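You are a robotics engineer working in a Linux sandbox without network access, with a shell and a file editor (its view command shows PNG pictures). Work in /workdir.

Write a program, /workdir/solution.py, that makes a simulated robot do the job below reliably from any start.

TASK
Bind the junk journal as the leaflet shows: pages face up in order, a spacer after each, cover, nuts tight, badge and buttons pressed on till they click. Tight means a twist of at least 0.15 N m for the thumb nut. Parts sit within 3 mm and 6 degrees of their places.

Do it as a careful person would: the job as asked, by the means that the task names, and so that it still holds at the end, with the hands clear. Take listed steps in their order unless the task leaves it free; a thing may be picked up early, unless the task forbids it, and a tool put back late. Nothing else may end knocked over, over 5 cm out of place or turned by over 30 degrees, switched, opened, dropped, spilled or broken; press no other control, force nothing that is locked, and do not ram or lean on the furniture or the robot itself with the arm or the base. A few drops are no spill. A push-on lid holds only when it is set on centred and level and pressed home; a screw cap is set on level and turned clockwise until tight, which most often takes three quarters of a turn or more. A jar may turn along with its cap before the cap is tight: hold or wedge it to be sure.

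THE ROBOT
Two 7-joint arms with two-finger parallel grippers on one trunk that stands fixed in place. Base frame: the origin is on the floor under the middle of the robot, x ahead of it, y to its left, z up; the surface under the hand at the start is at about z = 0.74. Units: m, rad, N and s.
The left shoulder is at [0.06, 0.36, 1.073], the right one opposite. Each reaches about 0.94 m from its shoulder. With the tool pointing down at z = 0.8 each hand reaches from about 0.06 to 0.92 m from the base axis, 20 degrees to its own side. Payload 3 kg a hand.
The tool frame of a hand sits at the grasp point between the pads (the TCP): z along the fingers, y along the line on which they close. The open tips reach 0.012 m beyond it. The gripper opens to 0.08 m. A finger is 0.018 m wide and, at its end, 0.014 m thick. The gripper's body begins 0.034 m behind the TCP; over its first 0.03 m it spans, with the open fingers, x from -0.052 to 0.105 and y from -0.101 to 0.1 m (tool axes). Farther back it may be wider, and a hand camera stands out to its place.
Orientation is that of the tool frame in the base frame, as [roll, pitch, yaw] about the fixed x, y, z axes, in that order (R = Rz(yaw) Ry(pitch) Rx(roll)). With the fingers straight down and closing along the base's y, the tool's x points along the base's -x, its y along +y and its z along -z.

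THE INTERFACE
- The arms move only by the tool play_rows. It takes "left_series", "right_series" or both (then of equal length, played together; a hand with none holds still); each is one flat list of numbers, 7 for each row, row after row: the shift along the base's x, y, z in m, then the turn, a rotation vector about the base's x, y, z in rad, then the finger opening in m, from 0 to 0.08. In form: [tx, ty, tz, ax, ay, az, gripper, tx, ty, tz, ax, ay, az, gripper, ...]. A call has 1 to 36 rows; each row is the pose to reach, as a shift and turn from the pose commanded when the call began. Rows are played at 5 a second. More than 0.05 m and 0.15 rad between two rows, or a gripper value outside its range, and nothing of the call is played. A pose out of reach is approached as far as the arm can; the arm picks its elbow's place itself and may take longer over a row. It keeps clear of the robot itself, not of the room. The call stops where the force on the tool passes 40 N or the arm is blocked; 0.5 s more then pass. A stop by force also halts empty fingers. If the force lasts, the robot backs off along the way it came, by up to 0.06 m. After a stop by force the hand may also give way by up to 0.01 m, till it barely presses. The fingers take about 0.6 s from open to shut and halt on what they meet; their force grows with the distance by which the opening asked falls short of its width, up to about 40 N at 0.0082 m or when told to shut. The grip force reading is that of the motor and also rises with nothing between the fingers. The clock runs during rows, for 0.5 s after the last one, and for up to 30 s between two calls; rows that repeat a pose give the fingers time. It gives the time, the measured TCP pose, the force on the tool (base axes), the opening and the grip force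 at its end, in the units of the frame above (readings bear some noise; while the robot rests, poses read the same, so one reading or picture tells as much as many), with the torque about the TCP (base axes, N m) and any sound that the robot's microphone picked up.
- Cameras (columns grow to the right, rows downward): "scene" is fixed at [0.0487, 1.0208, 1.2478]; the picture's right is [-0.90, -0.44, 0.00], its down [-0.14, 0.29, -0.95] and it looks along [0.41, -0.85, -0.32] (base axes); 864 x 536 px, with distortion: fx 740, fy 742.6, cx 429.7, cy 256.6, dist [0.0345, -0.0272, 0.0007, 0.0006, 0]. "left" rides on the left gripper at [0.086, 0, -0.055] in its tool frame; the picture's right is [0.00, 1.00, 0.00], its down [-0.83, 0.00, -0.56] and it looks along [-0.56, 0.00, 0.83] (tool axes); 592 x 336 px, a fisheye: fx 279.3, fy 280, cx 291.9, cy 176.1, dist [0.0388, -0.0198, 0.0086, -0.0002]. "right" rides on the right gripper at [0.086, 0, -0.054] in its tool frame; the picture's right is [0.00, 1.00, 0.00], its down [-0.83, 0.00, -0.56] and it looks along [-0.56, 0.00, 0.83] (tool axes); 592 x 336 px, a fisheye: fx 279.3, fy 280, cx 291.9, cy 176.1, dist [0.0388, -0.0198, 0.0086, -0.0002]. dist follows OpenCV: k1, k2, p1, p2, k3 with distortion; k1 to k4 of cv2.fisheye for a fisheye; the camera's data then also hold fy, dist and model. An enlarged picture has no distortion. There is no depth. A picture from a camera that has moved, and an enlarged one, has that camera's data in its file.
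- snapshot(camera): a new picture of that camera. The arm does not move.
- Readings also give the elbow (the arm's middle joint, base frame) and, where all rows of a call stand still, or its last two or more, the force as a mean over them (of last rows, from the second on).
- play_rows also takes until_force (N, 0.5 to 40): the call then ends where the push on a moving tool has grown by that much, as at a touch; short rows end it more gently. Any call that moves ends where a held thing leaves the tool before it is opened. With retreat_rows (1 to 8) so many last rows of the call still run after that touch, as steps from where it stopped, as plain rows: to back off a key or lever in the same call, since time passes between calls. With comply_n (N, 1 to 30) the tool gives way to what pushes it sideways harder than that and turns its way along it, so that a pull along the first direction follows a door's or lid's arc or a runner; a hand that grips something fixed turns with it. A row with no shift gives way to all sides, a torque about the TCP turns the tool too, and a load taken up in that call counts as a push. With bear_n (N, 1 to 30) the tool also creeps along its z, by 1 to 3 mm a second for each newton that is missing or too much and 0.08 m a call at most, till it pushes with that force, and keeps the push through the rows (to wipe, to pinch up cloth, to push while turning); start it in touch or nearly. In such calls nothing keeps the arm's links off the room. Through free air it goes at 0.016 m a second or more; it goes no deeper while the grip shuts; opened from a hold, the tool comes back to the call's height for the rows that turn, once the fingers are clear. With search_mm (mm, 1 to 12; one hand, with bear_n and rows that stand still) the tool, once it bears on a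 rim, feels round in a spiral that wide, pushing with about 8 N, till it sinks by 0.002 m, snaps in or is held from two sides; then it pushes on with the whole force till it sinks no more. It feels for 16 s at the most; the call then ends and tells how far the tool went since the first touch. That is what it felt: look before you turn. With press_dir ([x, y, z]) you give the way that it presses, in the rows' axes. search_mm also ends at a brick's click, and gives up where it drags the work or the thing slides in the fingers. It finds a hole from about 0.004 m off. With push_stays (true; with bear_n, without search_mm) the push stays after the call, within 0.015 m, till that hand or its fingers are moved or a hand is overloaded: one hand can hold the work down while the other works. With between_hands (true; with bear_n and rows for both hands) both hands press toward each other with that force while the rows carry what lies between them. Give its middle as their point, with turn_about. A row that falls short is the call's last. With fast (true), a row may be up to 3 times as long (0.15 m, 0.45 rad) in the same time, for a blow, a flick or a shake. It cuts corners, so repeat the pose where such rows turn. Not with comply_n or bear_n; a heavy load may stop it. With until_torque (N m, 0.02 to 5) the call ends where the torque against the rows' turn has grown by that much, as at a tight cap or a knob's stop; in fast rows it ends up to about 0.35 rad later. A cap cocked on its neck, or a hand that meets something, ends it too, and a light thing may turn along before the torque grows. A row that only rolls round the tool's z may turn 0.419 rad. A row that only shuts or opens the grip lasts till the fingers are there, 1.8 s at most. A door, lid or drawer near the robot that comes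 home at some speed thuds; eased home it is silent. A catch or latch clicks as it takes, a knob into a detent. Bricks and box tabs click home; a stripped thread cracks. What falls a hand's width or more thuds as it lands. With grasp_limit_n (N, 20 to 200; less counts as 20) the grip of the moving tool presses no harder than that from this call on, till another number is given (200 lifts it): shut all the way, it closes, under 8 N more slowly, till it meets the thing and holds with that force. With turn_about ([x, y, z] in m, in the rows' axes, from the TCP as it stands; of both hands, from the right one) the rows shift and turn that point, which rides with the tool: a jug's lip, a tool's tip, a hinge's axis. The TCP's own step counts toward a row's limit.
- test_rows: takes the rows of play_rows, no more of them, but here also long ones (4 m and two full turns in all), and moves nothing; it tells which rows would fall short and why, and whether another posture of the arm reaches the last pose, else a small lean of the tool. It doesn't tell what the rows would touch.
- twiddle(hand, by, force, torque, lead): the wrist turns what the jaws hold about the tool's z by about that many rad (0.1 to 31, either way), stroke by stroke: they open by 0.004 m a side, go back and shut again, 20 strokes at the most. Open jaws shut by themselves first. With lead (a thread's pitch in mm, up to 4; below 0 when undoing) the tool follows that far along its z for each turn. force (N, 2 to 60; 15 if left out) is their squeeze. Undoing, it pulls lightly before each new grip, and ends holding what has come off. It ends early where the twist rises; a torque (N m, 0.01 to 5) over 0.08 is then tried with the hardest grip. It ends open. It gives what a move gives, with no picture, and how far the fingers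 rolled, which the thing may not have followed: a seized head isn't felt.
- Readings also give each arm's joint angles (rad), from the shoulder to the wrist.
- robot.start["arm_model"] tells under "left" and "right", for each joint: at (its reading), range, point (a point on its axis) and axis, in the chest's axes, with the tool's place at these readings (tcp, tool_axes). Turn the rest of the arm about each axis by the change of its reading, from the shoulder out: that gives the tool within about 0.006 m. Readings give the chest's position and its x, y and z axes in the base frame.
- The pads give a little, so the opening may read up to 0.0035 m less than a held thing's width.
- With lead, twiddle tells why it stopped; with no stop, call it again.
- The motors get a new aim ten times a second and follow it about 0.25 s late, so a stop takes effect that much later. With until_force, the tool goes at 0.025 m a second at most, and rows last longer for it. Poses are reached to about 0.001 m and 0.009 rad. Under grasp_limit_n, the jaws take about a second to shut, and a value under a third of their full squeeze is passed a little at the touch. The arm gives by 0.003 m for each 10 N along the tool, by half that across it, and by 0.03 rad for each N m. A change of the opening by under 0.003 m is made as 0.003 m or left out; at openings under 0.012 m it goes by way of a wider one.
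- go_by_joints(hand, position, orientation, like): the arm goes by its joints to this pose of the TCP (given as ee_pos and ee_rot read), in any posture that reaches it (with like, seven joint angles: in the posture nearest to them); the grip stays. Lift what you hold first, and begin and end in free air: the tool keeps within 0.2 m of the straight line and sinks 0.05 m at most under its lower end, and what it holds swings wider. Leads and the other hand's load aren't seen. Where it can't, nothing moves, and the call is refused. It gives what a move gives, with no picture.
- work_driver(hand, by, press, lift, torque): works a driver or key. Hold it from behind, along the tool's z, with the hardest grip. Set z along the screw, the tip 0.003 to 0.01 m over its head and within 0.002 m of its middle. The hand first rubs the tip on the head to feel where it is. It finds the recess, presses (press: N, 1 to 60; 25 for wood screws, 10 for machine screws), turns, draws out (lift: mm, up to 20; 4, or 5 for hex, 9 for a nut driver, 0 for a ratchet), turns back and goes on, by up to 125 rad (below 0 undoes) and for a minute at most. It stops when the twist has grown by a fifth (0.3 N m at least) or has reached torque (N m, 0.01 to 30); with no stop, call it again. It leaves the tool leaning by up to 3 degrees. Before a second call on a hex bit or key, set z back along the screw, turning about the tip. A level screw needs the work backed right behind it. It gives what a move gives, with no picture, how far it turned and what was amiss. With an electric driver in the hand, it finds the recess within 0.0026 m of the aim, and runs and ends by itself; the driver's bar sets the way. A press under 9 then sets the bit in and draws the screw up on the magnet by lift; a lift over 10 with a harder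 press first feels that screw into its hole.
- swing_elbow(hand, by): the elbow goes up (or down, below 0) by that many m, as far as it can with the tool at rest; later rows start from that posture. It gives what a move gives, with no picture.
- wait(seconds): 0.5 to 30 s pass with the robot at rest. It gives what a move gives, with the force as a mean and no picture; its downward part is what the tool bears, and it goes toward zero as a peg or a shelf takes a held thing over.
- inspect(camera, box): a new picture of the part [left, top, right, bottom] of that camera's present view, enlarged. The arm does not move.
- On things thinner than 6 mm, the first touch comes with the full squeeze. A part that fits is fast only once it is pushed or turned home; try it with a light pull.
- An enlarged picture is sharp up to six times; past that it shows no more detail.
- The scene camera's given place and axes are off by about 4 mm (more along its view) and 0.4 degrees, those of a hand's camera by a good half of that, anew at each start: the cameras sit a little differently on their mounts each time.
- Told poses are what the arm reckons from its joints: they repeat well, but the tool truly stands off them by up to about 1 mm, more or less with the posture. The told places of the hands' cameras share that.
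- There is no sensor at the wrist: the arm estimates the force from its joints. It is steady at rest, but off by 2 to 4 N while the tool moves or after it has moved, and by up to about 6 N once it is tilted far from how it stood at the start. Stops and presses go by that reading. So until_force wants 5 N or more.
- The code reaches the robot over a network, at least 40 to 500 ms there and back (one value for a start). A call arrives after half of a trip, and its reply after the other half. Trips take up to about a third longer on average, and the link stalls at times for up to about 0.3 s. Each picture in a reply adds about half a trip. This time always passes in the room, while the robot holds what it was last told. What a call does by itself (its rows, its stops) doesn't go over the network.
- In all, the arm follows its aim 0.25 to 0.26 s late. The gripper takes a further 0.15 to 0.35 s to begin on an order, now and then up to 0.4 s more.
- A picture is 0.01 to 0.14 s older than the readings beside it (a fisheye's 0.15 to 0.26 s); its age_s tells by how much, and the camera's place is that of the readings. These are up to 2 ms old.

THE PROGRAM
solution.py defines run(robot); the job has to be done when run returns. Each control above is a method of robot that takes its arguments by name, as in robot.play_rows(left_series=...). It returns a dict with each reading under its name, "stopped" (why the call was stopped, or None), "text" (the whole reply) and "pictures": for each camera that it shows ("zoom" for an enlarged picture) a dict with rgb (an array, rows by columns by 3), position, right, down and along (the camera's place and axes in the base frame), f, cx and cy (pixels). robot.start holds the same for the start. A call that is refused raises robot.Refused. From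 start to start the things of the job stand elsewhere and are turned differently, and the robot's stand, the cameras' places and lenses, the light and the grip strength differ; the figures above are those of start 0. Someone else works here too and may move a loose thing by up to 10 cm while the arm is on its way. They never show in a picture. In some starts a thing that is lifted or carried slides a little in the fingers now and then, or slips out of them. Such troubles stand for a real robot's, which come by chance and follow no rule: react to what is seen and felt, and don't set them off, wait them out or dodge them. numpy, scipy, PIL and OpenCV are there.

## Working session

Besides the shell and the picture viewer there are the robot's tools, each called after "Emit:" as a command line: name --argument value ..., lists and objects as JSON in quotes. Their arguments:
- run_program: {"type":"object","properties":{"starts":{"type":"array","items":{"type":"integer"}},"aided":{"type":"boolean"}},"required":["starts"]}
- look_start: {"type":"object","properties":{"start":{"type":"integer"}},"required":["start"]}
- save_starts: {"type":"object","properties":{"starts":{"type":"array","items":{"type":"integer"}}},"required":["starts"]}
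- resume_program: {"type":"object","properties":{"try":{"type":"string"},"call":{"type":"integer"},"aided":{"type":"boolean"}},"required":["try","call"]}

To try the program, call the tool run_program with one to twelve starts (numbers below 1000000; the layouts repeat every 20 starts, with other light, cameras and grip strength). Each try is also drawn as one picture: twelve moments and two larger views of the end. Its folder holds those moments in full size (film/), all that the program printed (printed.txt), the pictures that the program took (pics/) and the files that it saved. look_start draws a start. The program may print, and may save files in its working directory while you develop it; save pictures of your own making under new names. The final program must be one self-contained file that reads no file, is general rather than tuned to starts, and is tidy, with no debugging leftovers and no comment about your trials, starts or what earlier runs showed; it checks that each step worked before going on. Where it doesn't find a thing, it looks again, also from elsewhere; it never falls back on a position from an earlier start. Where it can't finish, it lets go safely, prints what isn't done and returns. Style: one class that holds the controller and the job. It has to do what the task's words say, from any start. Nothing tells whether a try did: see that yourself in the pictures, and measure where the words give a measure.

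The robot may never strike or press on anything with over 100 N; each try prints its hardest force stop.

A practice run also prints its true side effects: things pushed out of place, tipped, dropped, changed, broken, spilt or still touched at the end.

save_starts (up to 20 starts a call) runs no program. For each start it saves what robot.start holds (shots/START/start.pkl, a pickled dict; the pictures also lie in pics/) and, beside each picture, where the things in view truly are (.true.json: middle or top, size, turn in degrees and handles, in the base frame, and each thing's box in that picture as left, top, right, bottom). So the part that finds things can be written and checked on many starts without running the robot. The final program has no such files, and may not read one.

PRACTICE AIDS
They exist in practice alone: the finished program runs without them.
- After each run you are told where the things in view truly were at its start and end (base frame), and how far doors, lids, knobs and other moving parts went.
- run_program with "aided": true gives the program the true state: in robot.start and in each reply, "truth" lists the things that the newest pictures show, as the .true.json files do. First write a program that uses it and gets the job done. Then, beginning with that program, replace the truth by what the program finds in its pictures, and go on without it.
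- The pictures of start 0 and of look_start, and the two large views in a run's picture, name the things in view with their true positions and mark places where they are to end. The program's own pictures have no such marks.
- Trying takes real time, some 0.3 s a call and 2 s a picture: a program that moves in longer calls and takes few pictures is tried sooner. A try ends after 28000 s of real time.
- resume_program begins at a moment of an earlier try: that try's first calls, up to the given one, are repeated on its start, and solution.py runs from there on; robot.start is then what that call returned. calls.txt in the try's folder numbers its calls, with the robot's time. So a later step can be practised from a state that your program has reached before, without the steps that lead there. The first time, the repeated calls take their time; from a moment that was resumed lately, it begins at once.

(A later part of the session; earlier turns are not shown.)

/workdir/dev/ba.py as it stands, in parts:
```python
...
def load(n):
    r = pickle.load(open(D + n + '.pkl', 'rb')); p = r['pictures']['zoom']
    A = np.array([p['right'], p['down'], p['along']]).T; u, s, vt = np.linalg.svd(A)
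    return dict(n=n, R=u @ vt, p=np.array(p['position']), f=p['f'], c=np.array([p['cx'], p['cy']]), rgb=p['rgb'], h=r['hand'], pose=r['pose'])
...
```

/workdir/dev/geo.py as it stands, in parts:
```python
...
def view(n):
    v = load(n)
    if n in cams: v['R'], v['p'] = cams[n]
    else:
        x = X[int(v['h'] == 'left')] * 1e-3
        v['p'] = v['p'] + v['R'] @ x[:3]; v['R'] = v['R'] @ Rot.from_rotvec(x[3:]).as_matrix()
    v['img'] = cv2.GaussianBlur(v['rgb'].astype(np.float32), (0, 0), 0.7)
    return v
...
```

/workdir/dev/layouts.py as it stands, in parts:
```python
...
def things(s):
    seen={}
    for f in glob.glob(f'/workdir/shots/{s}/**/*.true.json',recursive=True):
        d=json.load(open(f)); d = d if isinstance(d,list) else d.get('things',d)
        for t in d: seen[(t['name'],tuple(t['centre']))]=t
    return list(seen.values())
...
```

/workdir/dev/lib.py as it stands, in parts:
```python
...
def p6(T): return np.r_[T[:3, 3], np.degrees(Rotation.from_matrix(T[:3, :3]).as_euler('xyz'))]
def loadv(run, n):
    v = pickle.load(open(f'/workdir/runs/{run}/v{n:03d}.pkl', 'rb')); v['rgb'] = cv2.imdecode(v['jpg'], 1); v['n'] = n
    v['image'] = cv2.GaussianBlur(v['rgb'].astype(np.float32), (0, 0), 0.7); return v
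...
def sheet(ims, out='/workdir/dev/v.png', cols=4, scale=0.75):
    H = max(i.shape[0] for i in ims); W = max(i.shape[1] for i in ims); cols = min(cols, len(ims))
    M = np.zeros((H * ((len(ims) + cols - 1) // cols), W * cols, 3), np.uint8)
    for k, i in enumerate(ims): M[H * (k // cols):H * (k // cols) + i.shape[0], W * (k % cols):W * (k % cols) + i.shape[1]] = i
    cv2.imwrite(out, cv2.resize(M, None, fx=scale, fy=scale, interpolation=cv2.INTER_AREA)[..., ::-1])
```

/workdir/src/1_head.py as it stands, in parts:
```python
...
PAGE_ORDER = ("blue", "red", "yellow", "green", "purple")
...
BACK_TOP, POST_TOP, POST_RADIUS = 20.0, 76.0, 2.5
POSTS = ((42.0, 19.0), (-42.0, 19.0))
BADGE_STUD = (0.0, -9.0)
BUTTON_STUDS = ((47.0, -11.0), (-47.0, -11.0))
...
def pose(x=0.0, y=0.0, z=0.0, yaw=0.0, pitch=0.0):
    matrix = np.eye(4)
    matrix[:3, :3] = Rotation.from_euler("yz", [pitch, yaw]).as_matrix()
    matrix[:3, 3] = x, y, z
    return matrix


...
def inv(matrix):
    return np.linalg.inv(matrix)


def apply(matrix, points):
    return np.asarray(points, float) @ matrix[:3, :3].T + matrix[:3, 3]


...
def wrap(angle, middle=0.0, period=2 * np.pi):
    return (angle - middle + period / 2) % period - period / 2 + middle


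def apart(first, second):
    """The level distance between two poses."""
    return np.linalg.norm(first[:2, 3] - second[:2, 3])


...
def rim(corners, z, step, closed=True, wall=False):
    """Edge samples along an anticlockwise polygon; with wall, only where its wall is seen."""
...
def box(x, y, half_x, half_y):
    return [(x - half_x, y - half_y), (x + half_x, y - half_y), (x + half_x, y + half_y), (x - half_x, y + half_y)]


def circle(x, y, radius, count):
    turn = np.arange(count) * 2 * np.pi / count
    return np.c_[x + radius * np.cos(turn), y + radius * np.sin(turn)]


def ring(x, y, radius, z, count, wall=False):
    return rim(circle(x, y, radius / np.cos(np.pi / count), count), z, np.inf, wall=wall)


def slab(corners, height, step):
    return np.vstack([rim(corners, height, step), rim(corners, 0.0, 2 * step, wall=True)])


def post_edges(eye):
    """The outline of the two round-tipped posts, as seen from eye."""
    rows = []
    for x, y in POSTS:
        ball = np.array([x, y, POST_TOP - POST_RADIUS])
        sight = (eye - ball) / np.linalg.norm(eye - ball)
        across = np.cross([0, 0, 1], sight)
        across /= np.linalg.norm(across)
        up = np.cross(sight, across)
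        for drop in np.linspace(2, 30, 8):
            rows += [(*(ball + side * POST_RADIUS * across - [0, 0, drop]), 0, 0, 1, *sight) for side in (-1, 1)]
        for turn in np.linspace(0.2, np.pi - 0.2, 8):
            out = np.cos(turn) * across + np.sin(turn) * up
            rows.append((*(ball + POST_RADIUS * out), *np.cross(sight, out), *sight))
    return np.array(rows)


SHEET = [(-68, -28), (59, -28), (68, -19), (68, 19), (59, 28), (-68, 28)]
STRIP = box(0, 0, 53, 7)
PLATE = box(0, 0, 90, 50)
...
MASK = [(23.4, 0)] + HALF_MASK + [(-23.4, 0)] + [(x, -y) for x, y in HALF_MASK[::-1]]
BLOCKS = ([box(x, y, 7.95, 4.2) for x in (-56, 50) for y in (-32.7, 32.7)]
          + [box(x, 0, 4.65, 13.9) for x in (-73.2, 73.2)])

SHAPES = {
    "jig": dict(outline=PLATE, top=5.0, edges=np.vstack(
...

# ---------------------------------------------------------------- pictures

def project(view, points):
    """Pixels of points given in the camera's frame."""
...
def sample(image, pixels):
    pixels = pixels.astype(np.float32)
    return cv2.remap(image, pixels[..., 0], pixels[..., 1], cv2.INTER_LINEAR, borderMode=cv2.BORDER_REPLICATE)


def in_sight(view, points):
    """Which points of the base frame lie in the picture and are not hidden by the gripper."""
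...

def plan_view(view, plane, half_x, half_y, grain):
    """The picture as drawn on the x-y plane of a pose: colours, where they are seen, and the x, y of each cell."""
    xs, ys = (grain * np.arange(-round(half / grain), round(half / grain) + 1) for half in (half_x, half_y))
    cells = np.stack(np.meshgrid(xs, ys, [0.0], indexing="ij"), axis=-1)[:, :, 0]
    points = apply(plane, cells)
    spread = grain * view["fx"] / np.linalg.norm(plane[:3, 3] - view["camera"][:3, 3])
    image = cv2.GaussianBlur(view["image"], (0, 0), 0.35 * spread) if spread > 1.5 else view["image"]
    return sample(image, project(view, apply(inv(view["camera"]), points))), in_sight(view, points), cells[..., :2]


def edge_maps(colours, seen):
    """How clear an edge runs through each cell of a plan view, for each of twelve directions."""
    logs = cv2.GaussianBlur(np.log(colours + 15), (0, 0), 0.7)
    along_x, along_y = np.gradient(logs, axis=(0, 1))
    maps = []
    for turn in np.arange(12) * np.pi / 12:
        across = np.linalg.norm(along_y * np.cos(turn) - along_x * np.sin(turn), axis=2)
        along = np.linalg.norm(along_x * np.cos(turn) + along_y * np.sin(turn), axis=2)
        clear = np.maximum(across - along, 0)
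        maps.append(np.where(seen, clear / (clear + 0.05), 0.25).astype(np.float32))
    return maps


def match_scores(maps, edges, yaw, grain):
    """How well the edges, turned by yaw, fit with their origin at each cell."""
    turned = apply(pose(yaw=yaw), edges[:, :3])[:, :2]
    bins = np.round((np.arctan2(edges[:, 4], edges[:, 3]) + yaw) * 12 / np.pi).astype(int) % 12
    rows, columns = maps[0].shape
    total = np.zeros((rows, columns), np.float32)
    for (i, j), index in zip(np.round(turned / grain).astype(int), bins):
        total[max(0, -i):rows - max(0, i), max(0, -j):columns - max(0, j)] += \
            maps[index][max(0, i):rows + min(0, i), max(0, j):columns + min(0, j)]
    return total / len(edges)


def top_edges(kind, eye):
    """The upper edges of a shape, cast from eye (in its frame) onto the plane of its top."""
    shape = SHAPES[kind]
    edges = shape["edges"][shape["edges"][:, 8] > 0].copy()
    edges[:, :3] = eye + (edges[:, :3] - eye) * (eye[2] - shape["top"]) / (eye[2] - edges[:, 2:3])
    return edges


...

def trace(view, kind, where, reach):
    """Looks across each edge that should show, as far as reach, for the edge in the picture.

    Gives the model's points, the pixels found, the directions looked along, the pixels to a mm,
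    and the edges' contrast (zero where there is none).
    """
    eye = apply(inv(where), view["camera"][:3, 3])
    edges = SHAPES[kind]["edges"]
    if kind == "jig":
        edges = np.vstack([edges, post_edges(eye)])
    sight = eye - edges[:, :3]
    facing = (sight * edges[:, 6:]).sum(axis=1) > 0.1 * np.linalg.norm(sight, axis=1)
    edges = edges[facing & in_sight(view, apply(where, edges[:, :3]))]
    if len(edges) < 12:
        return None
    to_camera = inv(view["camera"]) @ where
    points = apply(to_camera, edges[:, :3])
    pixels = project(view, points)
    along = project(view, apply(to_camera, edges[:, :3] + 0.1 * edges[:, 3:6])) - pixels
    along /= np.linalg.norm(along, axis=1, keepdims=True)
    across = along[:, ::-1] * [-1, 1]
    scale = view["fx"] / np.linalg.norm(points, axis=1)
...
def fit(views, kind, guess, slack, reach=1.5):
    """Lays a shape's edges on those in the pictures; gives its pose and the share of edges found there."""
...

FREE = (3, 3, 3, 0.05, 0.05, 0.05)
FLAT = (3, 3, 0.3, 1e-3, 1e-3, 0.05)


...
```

```bash
cd /workdir; python3 - <<'E'
s=open('src/1_head.py').read()
s=s.replace('''SHEET = [(-68''','''def dome_edges(eye):
    """The upper outline of a button, as seen from eye: its rim, or its dome where that stands out."""
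    middle, axes = np.array([0, 0, 5.0]), np.array([7.7, 7.7, 4.0])
    sight = (eye - middle) / np.linalg.norm(eye - middle)
    across = np.cross([0, 0, 1], sight + 1e-6)
    across /= np.linalg.norm(across)
    rows = []
    for x, y in circle(0, 0, 1.0, 48):
        out = x * across + y * np.cross(sight, across)
        on_rim, on_dome = 8.5 * out * [1, 1, 0] / np.linalg.norm(out[:2]), axes ** 2 * out / np.linalg.norm(axes * out)
        point = on_dome if out[2] > 0 and on_dome @ out > on_rim @ out else on_rim
        rows.append((*(middle + point), *np.cross(sight, out), *sight))
    return np.array(rows)


SHEET = [(-68''')
i=s.index('SHAPES = {'); j=s.index('# ---------------------------------------------------------------- pictures')
s=s[:i]+'''# outline, top: the upper face; edges: all sharp edges; rounded: gives the outline of round features;
# width: across the grip; tips: how far over its underside the fingertips hold it;
# grain, turns: the steps of a search in place and in yaw.
SHAPES = {
    "jig": dict(outline=PLATE, top=5.0, rounded=post_edges, edges=np.vstack(
        [rim(PLATE, 5.0, 7)] + [rim(block, 19.3, 4) for block in BLOCKS] + [ring(0, y, 3.5, 6.4, 10) for y in (-41, 41)])),
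    "posts": dict(outline=box(0, 19, 46, 4), top=POST_TOP, rounded=post_edges, edges=np.zeros((0, 9))),
    "page": dict(outline=SHEET, top=2.5, width=56.0, tips=-1.0, grain=2.0, turns=range(0, 360, 3), edges=np.vstack(
        [slab(SHEET, 2.5, 3)] + [ring(x, y, 2.9, 2.5, 20) for x, y in POSTS])),
    "cover": dict(outline=SHEET, top=4.0, width=56.0, tips=-1.0, grain=2.0, turns=range(0, 360, 3), edges=np.vstack(
        [slab(SHEET, 4.0, 3), rim(box(0, 10, 65, 0.65), 4.0, 8), rim(box(*BADGE_STUD, 2.85, 2.85), 7.6, 2)]
        + [ring(x, y, 2.9, 4.0, 12) for x, y in POSTS] + [ring(x, y, 1.2, 8.9, 6) for x, y in BUTTON_STUDS])),
    "spacer": dict(outline=STRIP, top=6.0, width=14.0, tips=1.0, grain=1.5, turns=range(-90, 90, 3), edges=np.vstack(
        [slab(STRIP, 6.0, 2.5)] + [ring(x, 0, 2.95, 6.0, 24) for x, _ in POSTS])),
    "nut": dict(outline=circle(0, 0, 11.2, 24), top=12.0, width=22.5, tips=3.0, grain=1.0, turns=[0], edges=np.vstack(
        [ring(0, 0, 10.7, 12.0, 48), ring(0, 0, 3.36, 12.0, 32), ring(0, 0, 11.0, 3.0, 32, wall=True)])),
    "button": dict(outline=circle(0, 0, 8.5, 24), top=5.0, width=17.0, tips=1.0, grain=0.8, turns=[0], rounded=dome_edges,
                   edges=ring(0, 0, 8.5, 0.1, 48, wall=True)),
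    "badge": dict(outline=MASK, top=8.0, width=31.0, tips=2.0, grain=1.2, turns=range(0, 360, 6), edges=slab(MASK, 8.0, 1.5)),
}


def kind_of(name):
    return "page" if name in PAGE_ORDER else name


def is_round(kind):
    return kind in ("nut", "button")


def edges_of(kind, eye):
    """The edges of a shape that are turned to eye (in its frame)."""
    shape = SHAPES[kind]
    edges = np.vstack([shape["edges"], shape["rounded"](eye)]) if "rounded" in shape else shape["edges"]
    sight = eye - edges[:, :3]
    return edges[(sight * edges[:, 6:]).sum(axis=1) > 0.1 * np.linalg.norm(sight, axis=1)]


'''+s[j:]
s=s.replace('''    shape = SHAPES[kind]
    edges = shape["edges"][shape["edges"][:, 8] > 0].copy()
    edges[:, :3] = eye + (edges[:, :3] - eye) * (eye[2] - shape["top"]) / (eye[2] - edges[:, 2:3])
    return edges
''','''    edges = edges_of(kind, eye)
    edges = edges[(edges[:, 8] > 0) & (abs(edges[:, 5]) < 0.9)]
    edges[:, :3] = eye + (edges[:, :3] - eye) * (eye[2] - SHAPES[kind]["top"]) / (eye[2] - edges[:, 2:3])
    return edges
''')
s=s.replace('''    eye = apply(inv(where), view["camera"][:3, 3])
    edges = SHAPES[kind]["edges"]
    if kind == "jig":
        edges = np.vstack([edges, post_edges(eye)])
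    sight = eye - edges[:, :3]
    facing = (sight * edges[:, 6:]).sum(axis=1) > 0.1 * np.linalg.norm(sight, axis=1)
    edges = edges[facing & in_sight(view, apply(where, edges[:, :3]))]
''','''    edges = edges_of(kind, apply(inv(where), view["camera"][:3, 3]))
    edges = edges[in_sight(view, apply(where, edges[:, :3]))]
''')
s=s.replace("for drop in np.linspace(2, 30, 8):","for drop in (1, 2, 3, 4, 5, 6, 7, 8, 9):")
s=s.replace('''FREE = (3, 3, 3, 0.05, 0.05, 0.05)
FLAT = (3, 3, 0.3, 1e-3, 1e-3, 0.05)
''','''def face_colour(view, kind, where):
    """The hue in degrees, the saturation and the brightness of a part's upper face."""
    shape = SHAPES[kind]
    points = np.array([(part * x, part * y, shape["top"]) for part in (0.6, 0.7, 0.85) for x, y, *_ in rim(shape["outline"], 0, 4)])
    points = apply(where, points)
    points = points[in_sight(view, points)]
    if not len(points):
        return np.zeros(3)
    colours = sample(view["image"], project(view, apply(inv(view["camera"]), points))[None])
    return cv2.cvtColor(np.median(colours, axis=1)[None] / 255, cv2.COLOR_RGB2HSV)[0, 0]


def candidates(view, kind, middle, span, count):
    """The poses round middle, a point on the table, where a shape's outline matches the picture best."""
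    shape = SHAPES[kind]
    grain = shape["grain"]
    edges = top_edges(kind, np.array([0, 0, 400.0]))
    peaks = []
    for rest in (2.0, 14.0):
        plane = pose(*middle) @ pose(z=rest)
        colours, seen, cells = plan_view(view, plane @ pose(z=shape["top"]), span, span, grain)
        maps = edge_maps(colours, seen)
        best, turns = np.zeros(seen.shape, np.float32), np.zeros(seen.shape)
        for yaw in np.radians(shape["turns"]):
            scores = match_scores(maps, edges, yaw, grain)
            turns[scores > best] = yaw
            best = np.maximum(best, scores)
        tops = (best == cv2.dilate(best, np.ones((9, 9), np.uint8))) & seen
        peaks += [(score, plane @ pose(*cell, yaw=yaw)) for score, cell, yaw in zip(best[tops], cells[tops], turns[tops])]
    chosen = []
    for score, where in sorted(peaks, key=lambda peak: -peak[0]):
        if len(chosen) < count and all(apart(where, other) > 8 for _, other in chosen):
            chosen.append((score, where))
    return chosen


FREE = (3, 3, 3, 0.05, 0.05, 0.05)
FLAT = (3, 3, 0.3, 1e-3, 1e-3, 0.05)
''')
open('src/1_head.py','w').write(s)
E
cat > dev/det.py <<'E'
exec(open('/workdir/dev/lib.py').read())
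import time; sys.path.insert(0,'/workdir/dev'); from layouts import things
from multiprocessing import Pool
KIND={'thumb nut':'nut','bone button':'button','mask badge':'badge','spacer strip':'spacer','front cover':'cover'}
def truth(start):
    return [(KIND.get(t['name'],t['name'].split()[0]), pose(t['centre'][0]*1000,t['centre'][1]*1000,t['foot_top_z'][0]*1000,np.radians(t['yaw']+90))) for t in things(start%20)]
def middle_of(v):
    c=v['camera']; return c[:3,3]+c[:3,2]*(v['table']-c[2,3])/c[2,2]
def job(a):
    run,n=a; v=loadv(run,n); T=truth(int(run.split('start')[1])); out=[]
    for kind in ('page','cover','spacer','nut','button','badge'):
        t0=time.time(); C=candidates(v,kind,middle_of(v),200,8); t1=time.time(); got=set()
        for sc,g in C:
            R=[fit([v],kind,g@pose(yaw=f),(3,3,8,.03,.03,1e-4 if is_round(kind) else .05),3.0) for f in ((0,np.pi) if kind in('page','cover','badge') else (0,))]
            w,s=max(R,key=lambda r:r[1]); m=[(i,nm,p) for i,(nm,p) in enumerate(T) if apart(p,w)<6]
            vis=in_sight(v,apply(w,np.c_[SHAPES[kind]['outline'],np.zeros(len(SHAPES[kind]['outline']))])).mean()
            ok=bool(m) and kind_of(m[0][1])==kind
            if ok: got.add(m[0][0])
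            out.append((run,n,kind,ok,m[0][1] if m else '',sc,s,vis,face_colour(v,kind,w),p6(inv(m[0][2])@w) if m else p6(inv(v['jig'])@w),min(r[1] for r in R)))
        for i,(nm,p) in enumerate(T):
            if kind_of(nm)==kind and i not in got and in_sight(v,apply(p,np.c_[SHAPES[kind]['outline'],np.zeros(len(SHAPES[kind]['outline']))])).all(): print('MISSED',run,n,nm)
        if n==7 and run.endswith('32'): print(kind,round(t1-t0,2),round(time.time()-t1,2))
    return out
if __name__=='__main__':
    J=[(f'011_start{s}',n) for s in (32,35,39,21,29,30) for n in (7,8,9,10,16,17)]+[(f'006_start{s}',n) for s in (5,18,3) for n in (7,8,9,16)]
    R=sum(Pool(8).map(job,J),[]); pickle.dump(R,open('/workdir/dev/det.pkl','wb'))
    for kind in ('page','cover','spacer','nut','button','badge'):
        g=[r for r in R if r[2]==kind and r[3] and r[7]>.9]; b=sorted([r for r in R if r[2]==kind and not r[3] and r[7]>.9],key=lambda r:-r[6])
        print(kind,len(g),'score',np.percentile([r[5] for r in g],[0,10,50]),'share',np.percentile([r[6] for r in g],[0,10,50]),'flip',np.percentile([r[6]-r[10] for r in g],[0,10,50]),'dz',np.percentile([r[9][2] for r in g],[0,50,100]))
        print('   false:',[(r[4] or tuple(r[9][:3].round()),round(float(r[5]),2),round(r[6],2)) for r in b[:9]])
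    for nm in PAGE_ORDER+('cover','spacer','nut','button','badge'):
        c=np.array([r[8] for r in R if r[3] and r[4]==nm and r[7]>.9]); print(nm,c.min(0),c.max(0))
E
nproc; time OMP_NUM_THREADS=1 python3 dev/det.py 2>&1 | sed 's/np.float64//g'
```

```text
2
page 38 score [0.65 0.7  0.74] share [0.59 0.78 0.9 ] flip [0.04 0.09 0.19] dz [-2.08 -0.43  5.94]
   false: [('cover', 0.71, 0.98), ('cover', 0.72, 0.98), ('cover', 0.73, 0.98), ('cover', 0.72, 0.97), ('cover', 0.76, 0.96), ('cover', 0.76, 0.96), ('cover', 0.75, 0.96), ('cover', 0.73, 0.9), ('cover', 0.78, 0.88)]
cover 9 score [0.67 0.68 0.69] share [0.91 0.91 0.92] flip [0.27 0.27 0.32] dz [-1.91 -1.04  1.49]
   false: [('blue', 0.66, 0.79), ('red', 0.59, 0.78), ('blue', 0.65, 0.78), ('blue', 0.63, 0.76), ('blue', 0.67, 0.76), ('purple', 0.62, 0.76), ('green', 0.59, 0.75), ('purple', 0.6, 0.75), ('blue', 0.64, 0.75)]
spacer 51 score [0.61 0.62 0.7 ] share [0.79 0.86 0.93] flip [0. 0. 0.] dz [-1.85  0.11 11.23]
   false: [(((41.0), (-296.0), (10.0)), 0.56, 0.81), (((39.0), (-292.0), (9.0)), 0.56, 0.81), (((39.0), (-290.0), (10.0)), 0.58, 0.79), (((44.0), (-299.0), (11.0)), 0.5, 0.79), (((27.0), (165.0), (12.0)), 0.6, 0.78), (((35.0), (249.0), (10.0)), 0.57, 0.76), (((48.0), (-111.0), (-9.0)), 0.51, 0.75), (((40.0), (-297.0), (9.0)), 0.57, 0.74), (((47.0), (151.0), (13.0)), 0.6, 0.73)]
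nut 19 score [0.79 0.81 0.86] share [0.74 0.78 0.93] flip [0. 0. 0.] dz [-8.56 -3.14  8.48]
   false: [(((34.0), (216.0), (24.0)), 0.53, 0.81), (((26.0), (224.0), (23.0)), 0.52, 0.8), (((38.0), (222.0), (22.0)), 0.54, 0.8), (((36.0), (212.0), (24.0)), 0.56, 0.78), (((34.0), (216.0), (25.0)), 0.55, 0.76), (((37.0), (217.0), (21.0)), 0.5, 0.72), (((19.0), (-72.0), (-4.0)), 0.43, 0.72), ('button', 0.48, 0.67), ('button', 0.46, 0.67)]
button 26 score [0.71 0.73 0.76] share [0.72 0.73 0.81] flip [0. 0. 0.] dz [-5.02 -2.23  0.77]
   false: [(((40.0), (213.0), (26.0)), 0.68, 0.79), (((32.0), (220.0), (27.0)), 0.69, 0.77), (((249.0), (-64.0), (-5.0)), 0.54, 0.76), (((28.0), (221.0), (23.0)), 0.69, 0.76), (((40.0), (218.0), (25.0)), 0.62, 0.73), (((-76.0), (-139.0), (2.0)), 0.53, 0.73), (((240.0), (89.0), (-1.0)), 0.59, 0.72), (((32.0), (213.0), (22.0)), 0.66, 0.72), (((-77.0), (-138.0), (-0.0)), 0.51, 0.71)]
badge 15 score [0.62 0.64 0.67] share [0.68 0.73 0.88] flip [0.02 0.06 0.18] dz [-17.02  -3.72   2.28]
   false: [('green', 0.52, 0.72), (((52.0), (295.0), (12.0)), 0.56, 0.7), (((49.0), (307.0), (-1.0)), 0.55, 0.69), (((59.0), (303.0), (-11.0)), 0.56, 0.67), (((23.0), (132.0), (12.0)), 0.52, 0.66), (((50.0), (296.0), (9.0)), 0.57, 0.66), (((30.0), (216.0), (11.0)), 0.55, 0.65), (((22.0), (221.0), (15.0)), 0.55, 0.65), (((47.0), (132.0), (15.0)), 0.52, 0.64)]
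blue [199.64   0.35   0.53] [205.33   0.41   0.75]
red [9.17 0.66 0.65] [11.04  0.72  0.9 ]
yellow [40.34  0.62  0.89] [44.13  0.74  0.99]
green [90.95  0.45  0.4 ] [94.96  0.48  0.65]
purple [310.49   0.36   0.43] [322.27   0.43   0.67]
cover [8.81 0.03 0.25] [44.16  0.19  0.34]
spacer [21.28  0.32  0.36] [27.62  0.47  0.74]
nut [36.99  0.    0.49] [194.44   0.76   1.  ]
button [34.52  0.14  0.75] [55.62  0.37  0.99]
badge [35.68  0.53  0.65] [43.9   0.66  0.86]
real	3m54.950s
user	7m32.750s
sys	0m10.337s
```

```bash
cd /workdir; python3 - <<'E'
s=open('src/1_head.py').read()
i=s.index('def match_scores'); j=s.index('def trace')
s=s[:i]+'''def match_scores(maps, edges, yaw, grain, span):
    """How well the edges, turned by yaw, fit with their origin at each cell within span of the maps' middle."""
    half = round(span / grain)
    corners = np.round(apply(pose(yaw=yaw), edges[:, :3])[:, :2] / grain).astype(int) + len(maps[0]) // 2 - half
    bins = np.round((np.arctan2(edges[:, 4], edges[:, 3]) + yaw) * 12 / np.pi).astype(int) % 12
    total = np.zeros((2 * half + 1, 2 * half + 1), np.float32)
    for (i, j), index in zip(corners.tolist(), bins):
        total += maps[index][i:i + len(total), j:j + len(total)]
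    return total / len(edges)


def top_edges(kind, eye):
    """The upper edges of a shape, cast from eye (in its frame) onto the plane of its top."""
    edges = edges_of(kind, eye)
    edges = edges[(edges[:, 8] > 0) & (abs(edges[:, 5]) < 0.9)]
    edges[:, :3] = eye + (edges[:, :3] - eye) * (eye[2] - SHAPES[kind]["top"]) / (eye[2] - edges[:, 2:3])
    return edges


def match(view, kind, guess, span, yaws=(0.0,), grain=0.7, count=1):
    """The scores and poses, best first, at which a shape matches the picture in the guess's plane, within span of it."""
    eye = apply(inv(guess), view["camera"][:3, 3])
    edge_sets = [top_edges(kind, apply(pose(yaw=-yaw), eye)) for yaw in yaws]
    size = max(np.linalg.norm(edges[:, :2], axis=1).max() for edges in edge_sets) + span + 2 * grain
    maps = edge_maps(*plan_view(view, guess @ pose(z=SHAPES[kind]["top"]), size, grain))
    scores = np.array([match_scores(maps, edges, yaw, grain, span) for edges, yaw in zip(edge_sets, yaws)])
    best = scores.max(axis=0)
    peaks = np.argwhere(best == cv2.dilate(best, np.ones((11, 11), np.uint8)))
    peaks = peaks[np.argsort(-best[tuple(peaks.T)])[:count]]
    return [(float(best[i, j]), guess @ pose(grain * (i - len(best) // 2), grain * (j - len(best) // 2),
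                                             yaw=yaws[scores[:, i, j].argmax()])) for i, j in peaks]


def best_match(view, kind, guesses, span, yaws=(0.0,), grain=0.7):
    return max((match(view, kind, guess, span, yaws, grain)[0] for guess in guesses), key=lambda found: found[0])


def along_sight(view, kind, where, z):
    """The pose at height z that looks the same from the camera, but for its size."""
    eye, top = view["camera"][:3, 3], apply(where, [0, 0, SHAPES[kind]["top"]])
    return pose(*(eye - top) * (z - where[2, 3]) / (eye[2] - top[2])) @ where


'''+s[j:]
i=s.index('def plan_view'); j=s.index('def edge_maps')
s=s[:i]+'''def plan_view(view, plane, half, grain):
    """The picture as drawn on a square of a pose's x-y plane: the colours, and where they are seen."""
    steps = grain * np.arange(-round(half / grain), round(half / grain) + 1)
    points = apply(plane, np.stack(np.meshgrid(steps, steps, [0.0], indexing="ij"), axis=-1)[:, :, 0])
    spread = grain * view["fx"] / np.linalg.norm(plane[:3, 3] - view["camera"][:3, 3])
    image = cv2.GaussianBlur(view["image"], (0, 0), 0.35 * spread) if spread > 1.5 else view["image"]
    seen = cv2.resize(in_sight(view, points[::3, ::3]).astype(np.uint8), points.shape[:2], interpolation=cv2.INTER_NEAREST)
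    return sample(image, project(view, apply(inv(view["camera"]), points))), seen > 0


'''+s[j:]
s=s.replace('''    along_x, along_y = np.gradient(logs, axis=(0, 1))
    maps = []
    for turn in np.arange(12) * np.pi / 12:
        across = np.linalg.norm(along_y * np.cos(turn) - along_x * np.sin(turn), axis=2)
        along = np.linalg.norm(along_x * np.cos(turn) + along_y * np.sin(turn), axis=2)
        clear = np.maximum(across - along, 0)
        maps.append(np.where(seen, clear / (clear + 0.05), 0.25).astype(np.float32))
    return maps
''','''    by_x, by_y = np.gradient(logs, axis=(0, 1))
    xx, xy, yy = (np.einsum("ijk,ijk->ij", a, b) for a, b in ((by_x, by_x), (by_x, by_y), (by_y, by_y)))
    slopes = [np.sqrt(abs(xx * cos ** 2 + 2 * xy * cos * sin + yy * sin ** 2)) for cos, sin in circle(0, 0, 1, 24)[:12].tolist()]
    clear = [np.maximum(slopes[index - 6] - slopes[index], 0) for index in range(12)]
    return [np.where(seen, value / (value + 0.05), np.float32(0.25)) for value in clear]
''')
i=s.index('def candidates'); j=s.index('FREE = ')
s=s[:i]+'''def sightings(view, kind, middle, span):
    """The scores and poses, best first, of what looks like a kind of part within span of a point on the table."""
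    shape = SHAPES[kind]
    heights = (0.0,) if shape["width"] < 40 and kind != "spacer" else (3.0, 14.0)
    rough = [found for z in heights for found in match(
        view, kind, pose(z=z) @ pose(*middle), span, np.radians(shape["turns"]), shape["grain"], count=8)]
    fine = np.radians([0] if is_round(kind) else [-3, -2, -1, 0, 1, 2, 3])
    fine = np.r_[fine, fine + np.pi] if kind in ("page", "cover", "badge") else fine
    found = []
    for score, where in sorted(rough, key=lambda item: -item[0]):
        if score > 0.45 and all(apart(where, other) > 10 for _, other in found):
            guesses = [along_sight(view, kind, where, middle[2] + z) for z in (0, 5, 9.5, 14)]
            found.append(best_match(view, kind, guesses, 3, fine, 0.6))
    return sorted(found, key=lambda item: -item[0])


'''+s[j:]
open('src/1_head.py','w').write(s)
s=open('dev/det.py').read()
s=s.replace("C=candidates(v,kind,middle_of(v),200,8)","C=sightings(v,kind,middle_of(v),200)")
s=s.replace("""R=[fit([v],kind,g@pose(yaw=f),(3,3,8,.03,.03,1e-4 if is_round(kind) else .05),3.0) for f in ((0,np.pi) if kind in('page','cover','badge') else (0,))]
            w,s=max(R,key=lambda r:r[1]);""","""w=g; s=sc; R=[(0,match(v,kind,g,3,np.radians([177,178,179,180,181,182,183]),.6)[0][0] if kind in('page','cover','badge') else 0)];""").replace("Pool(8)","Pool(2)")
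s=s.replace("'share',np.percentile([r[6] for r in g],[0,10,50]),","'yaw',max(abs(wrap(r[9][5],0,180 if kind=='spacer' else 360)) for r in g).round(1),'xy',max(np.hypot(*r[9][:2]) for r in g).round(1),").replace("round(float(r[5]),2),round(r[6],2)","round(float(r[5]),2)").replace("tuple(r[9][:3].round())","r[9][:3].round().astype(int).tolist()")
s=s[:s.index("    for nm in PAGE_ORDER")]
open('dev/det.py','w').write(s)
E
time OMP_NUM_THREADS=1 python3 dev/det.py 2>&1; python3 -c "
import pickle;s=pickle.load(open('/workdir/shots/0/start.pkl','rb'))
for h in ('left','right'):
    m=s['arm_model'][h]; print([ (j['range']) for j in m['joints']] if 'joints' in m else m.keys())
print([l for l in s['text'].split('\n') if 'allow' in l])"
```

```text
MISSED 011_start30 8 badge
page 0.98 0.08
cover 1.06 0.09
spacer 1.19 0.04
nut 0.14 0.02
button 0.23 0.01
badge 0.41 0.05
page 38 score [0.65 0.72 0.75] yaw 1.0 xy 2.9 flip [0.17 0.2  0.24] dz [-1.55 -0.12  0.66]
   false: [('cover', 0.83), ('cover', 0.78), ('cover', 0.77), ('cover', 0.77), ('cover', 0.75), ('cover', 0.74), ('cover', 0.74), ('cover', 0.73), ('cover', 0.73)]
cover 9 score [0.74 0.74 0.77] yaw 0.0 xy 2.4 flip [0.29 0.3  0.32] dz [-1.55 -0.34  0.4 ]
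   false: [('red', 0.63), ('red', 0.62), ('red', 0.61), ('red', 0.61), ('purple', 0.61), ('yellow', 0.6), ('blue', 0.6), ('yellow', 0.6), ('blue', 0.6)]
spacer 51 score [0.57 0.61 0.74] yaw 0.0 xy 2.0 flip [0.57 0.61 0.74] dz [-1.55 -0.02  0.66]
   false: [([30, -211, 14], 0.64), ([36, -207, 14], 0.63), ([36, -206, 14], 0.62), ([45, -198, 14], 0.6), ([33, 106, 0], 0.6), ([29, -205, 14], 0.59), ([27, 164, 10], 0.59), ([54, 107, 0], 0.59), ([32, 160, 10], 0.59)]
nut 19 score [0.75 0.78 0.85] yaw 170.0 xy 2.5 flip [0.75 0.78 0.85] dz [-1.55  0.24  5.09]
   false: [([47, 313, 14], 0.69), ([25, 302, 14], 0.68), ([38, 303, 14], 0.68), ([46, 312, 14], 0.67), ([36, 314, 5], 0.66), ([32, 306, 14], 0.66), ([55, 297, 14], 0.66), ([49, 296, 14], 0.66), ([41, 305, 14], 0.66)]
button 26 score [0.73 0.73 0.76] yaw 177.0 xy 3.5 flip [0.73 0.73 0.76] dz [-1.55 -0.34  5.4 ]
   false: [([38, 318, 0], 0.83), ([49, 317, 0], 0.83), ([54, 316, 0], 0.83), ([55, 303, 0], 0.82), ([37, 310, 0], 0.82), ([38, 309, 0], 0.82), ([22, 304, 0], 0.82), ([47, 313, 0], 0.82), ([31, 305, 0], 0.81)]
badge 14 score [0.56 0.59 0.67] yaw 2.0 xy 2.1 flip [0.09 0.1  0.14] dz [-1.55 -0.43  0.4 ]
   false: [([31, -147, 0], 0.65), ([-89, -144, 14], 0.64), ([36, -144, 0], 0.63), ('red', 0.63), ([33, -153, 0], 0.62), ('red', 0.62), ('red', 0.61), ([23, -147, 0], 0.6), ([23, 300, 14], 0.6)]
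dict_keys(['at', 'range', 'point', 'axis', 'slides', 'tcp', 'tool_axes'])
dict_keys(['at', 'range', 'point', 'axis', 'slides', 'tcp', 'tool_axes'])
[]
real	1m39.874s
user	3m11.004s
sys	0m1.289s
```

```bash
cd /workdir; cat > /tmp/a.py <<'E'
exec(open('/workdir/dev/det.py').read().split("if __name__")[0])
ims=[]
for run,n in [('011_start30',8),('011_start30',9),('011_start32',8),('011_start39',9),('011_start21',8),('011_start29',8),('006_start3',9),('006_start5',8)]:
    v=loadv(run,n); T=[p for nm,p in truth(int(run.split('start')[1])) if nm=='badge'][0]
    c,seen=plan_view(v,T@pose(z=8),30,0.2); im=np.ascontiguousarray(c[::-1,::-1].astype(np.uint8))
    r=match(v,'badge',T,4,np.radians(np.arange(0,360,3)),0.6)[0]; s=sightings(v,'badge',middle_of(v),200)[:1]
    print(run,n,round(r[0],2),p6(inv(T)@r[1]),[(round(a,2),p6(inv(T)@b)) for a,b in s], p6(inv(v['camera'])@T)[:3])
    ims.append(im)
sheet(ims,cols=4,scale=1)
E
python3 /tmp/a.py; python3 -c "
import pickle;s=pickle.load(open('/workdir/shots/0/start.pkl','rb'))
for h in ('left','right'): print(s['arm_model'][h]['range'])"
```

```text
011_start30 8 0.62 [1.2 2.4 0.  0.  0.  3. ] [(0.65, array([ 85.48, -78.87,  -1.55,   0.  ,   0.  , -72.  ]))] [-122.58   44.47  379.3 ]
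011_start30 9 0.68 [-1.2  1.2  0.   0.   0.  -0. ] [(0.7, array([-0.27,  1.12, -1.55,  0.  ,  0.  ,  2.  ]))] [159.82  43.28 379.65]
011_start32 8 0.65 [-1.2  1.2  0.   0.   0.   0. ] [(0.63, array([-1.1 ,  1.28, -0.34,  0.  ,  0.  , -0.  ]))] [-102.35  -75.32  379.11]
011_start39 9 0.72 [ 0.6  0.6  0.   0.   0.  -0. ] [(0.71, array([0.36, 0.28, 0.09, 0.  , 0.  , 0.  ]))] [114.81  -4.45 376.51]
011_start21 8 0.59 [ 0.   0.6  0.   0.   0.  -0. ] [(0.59, array([-0.08,  0.1 , -0.76,  0.  ,  0.  , -0.  ]))] [-33.88  -2.64 383.99]
011_start29 8 0.57 [ 1.2 -1.2  0.   0.   0.  -0. ] [(0.56, array([ 1.59, -1.24, -0.78,  0.  ,  0.  ,  1.  ]))] [-65.54  36.63 379.95]
006_start3 9 0.45 [ 0.6 -1.8  0.   0.   0.  -3. ] [(0.57, array([-12.86, -82.29,   9.41,   0.  ,   0.  , 117.  ]))] [157.4  -28.31 338.86]
006_start5 8 0.25 [-4.2 -4.2  0.   0.   0.  -0. ] [(0.47, array([-296.62,  181.29,   13.48,    0.  ,    0.  , -175.  ]))] [266.47 -44.64 338.44]
[[-2.86234, 2.86234], [-1.72788, 1.72788], [-2.86234, 2.86234], [0.10472, 3.03687], [-2.86234, 2.86234], [-0.57596, 3.12414], [-3.64774, 2.07694]]
[[-2.86234, 2.86234], [-1.72788, 1.72788], [-2.86234, 2.86234], [0.10472, 3.03687], [-2.86234, 2.86234], [-0.57596, 3.12414], [-3.64774, 2.07694]]
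```

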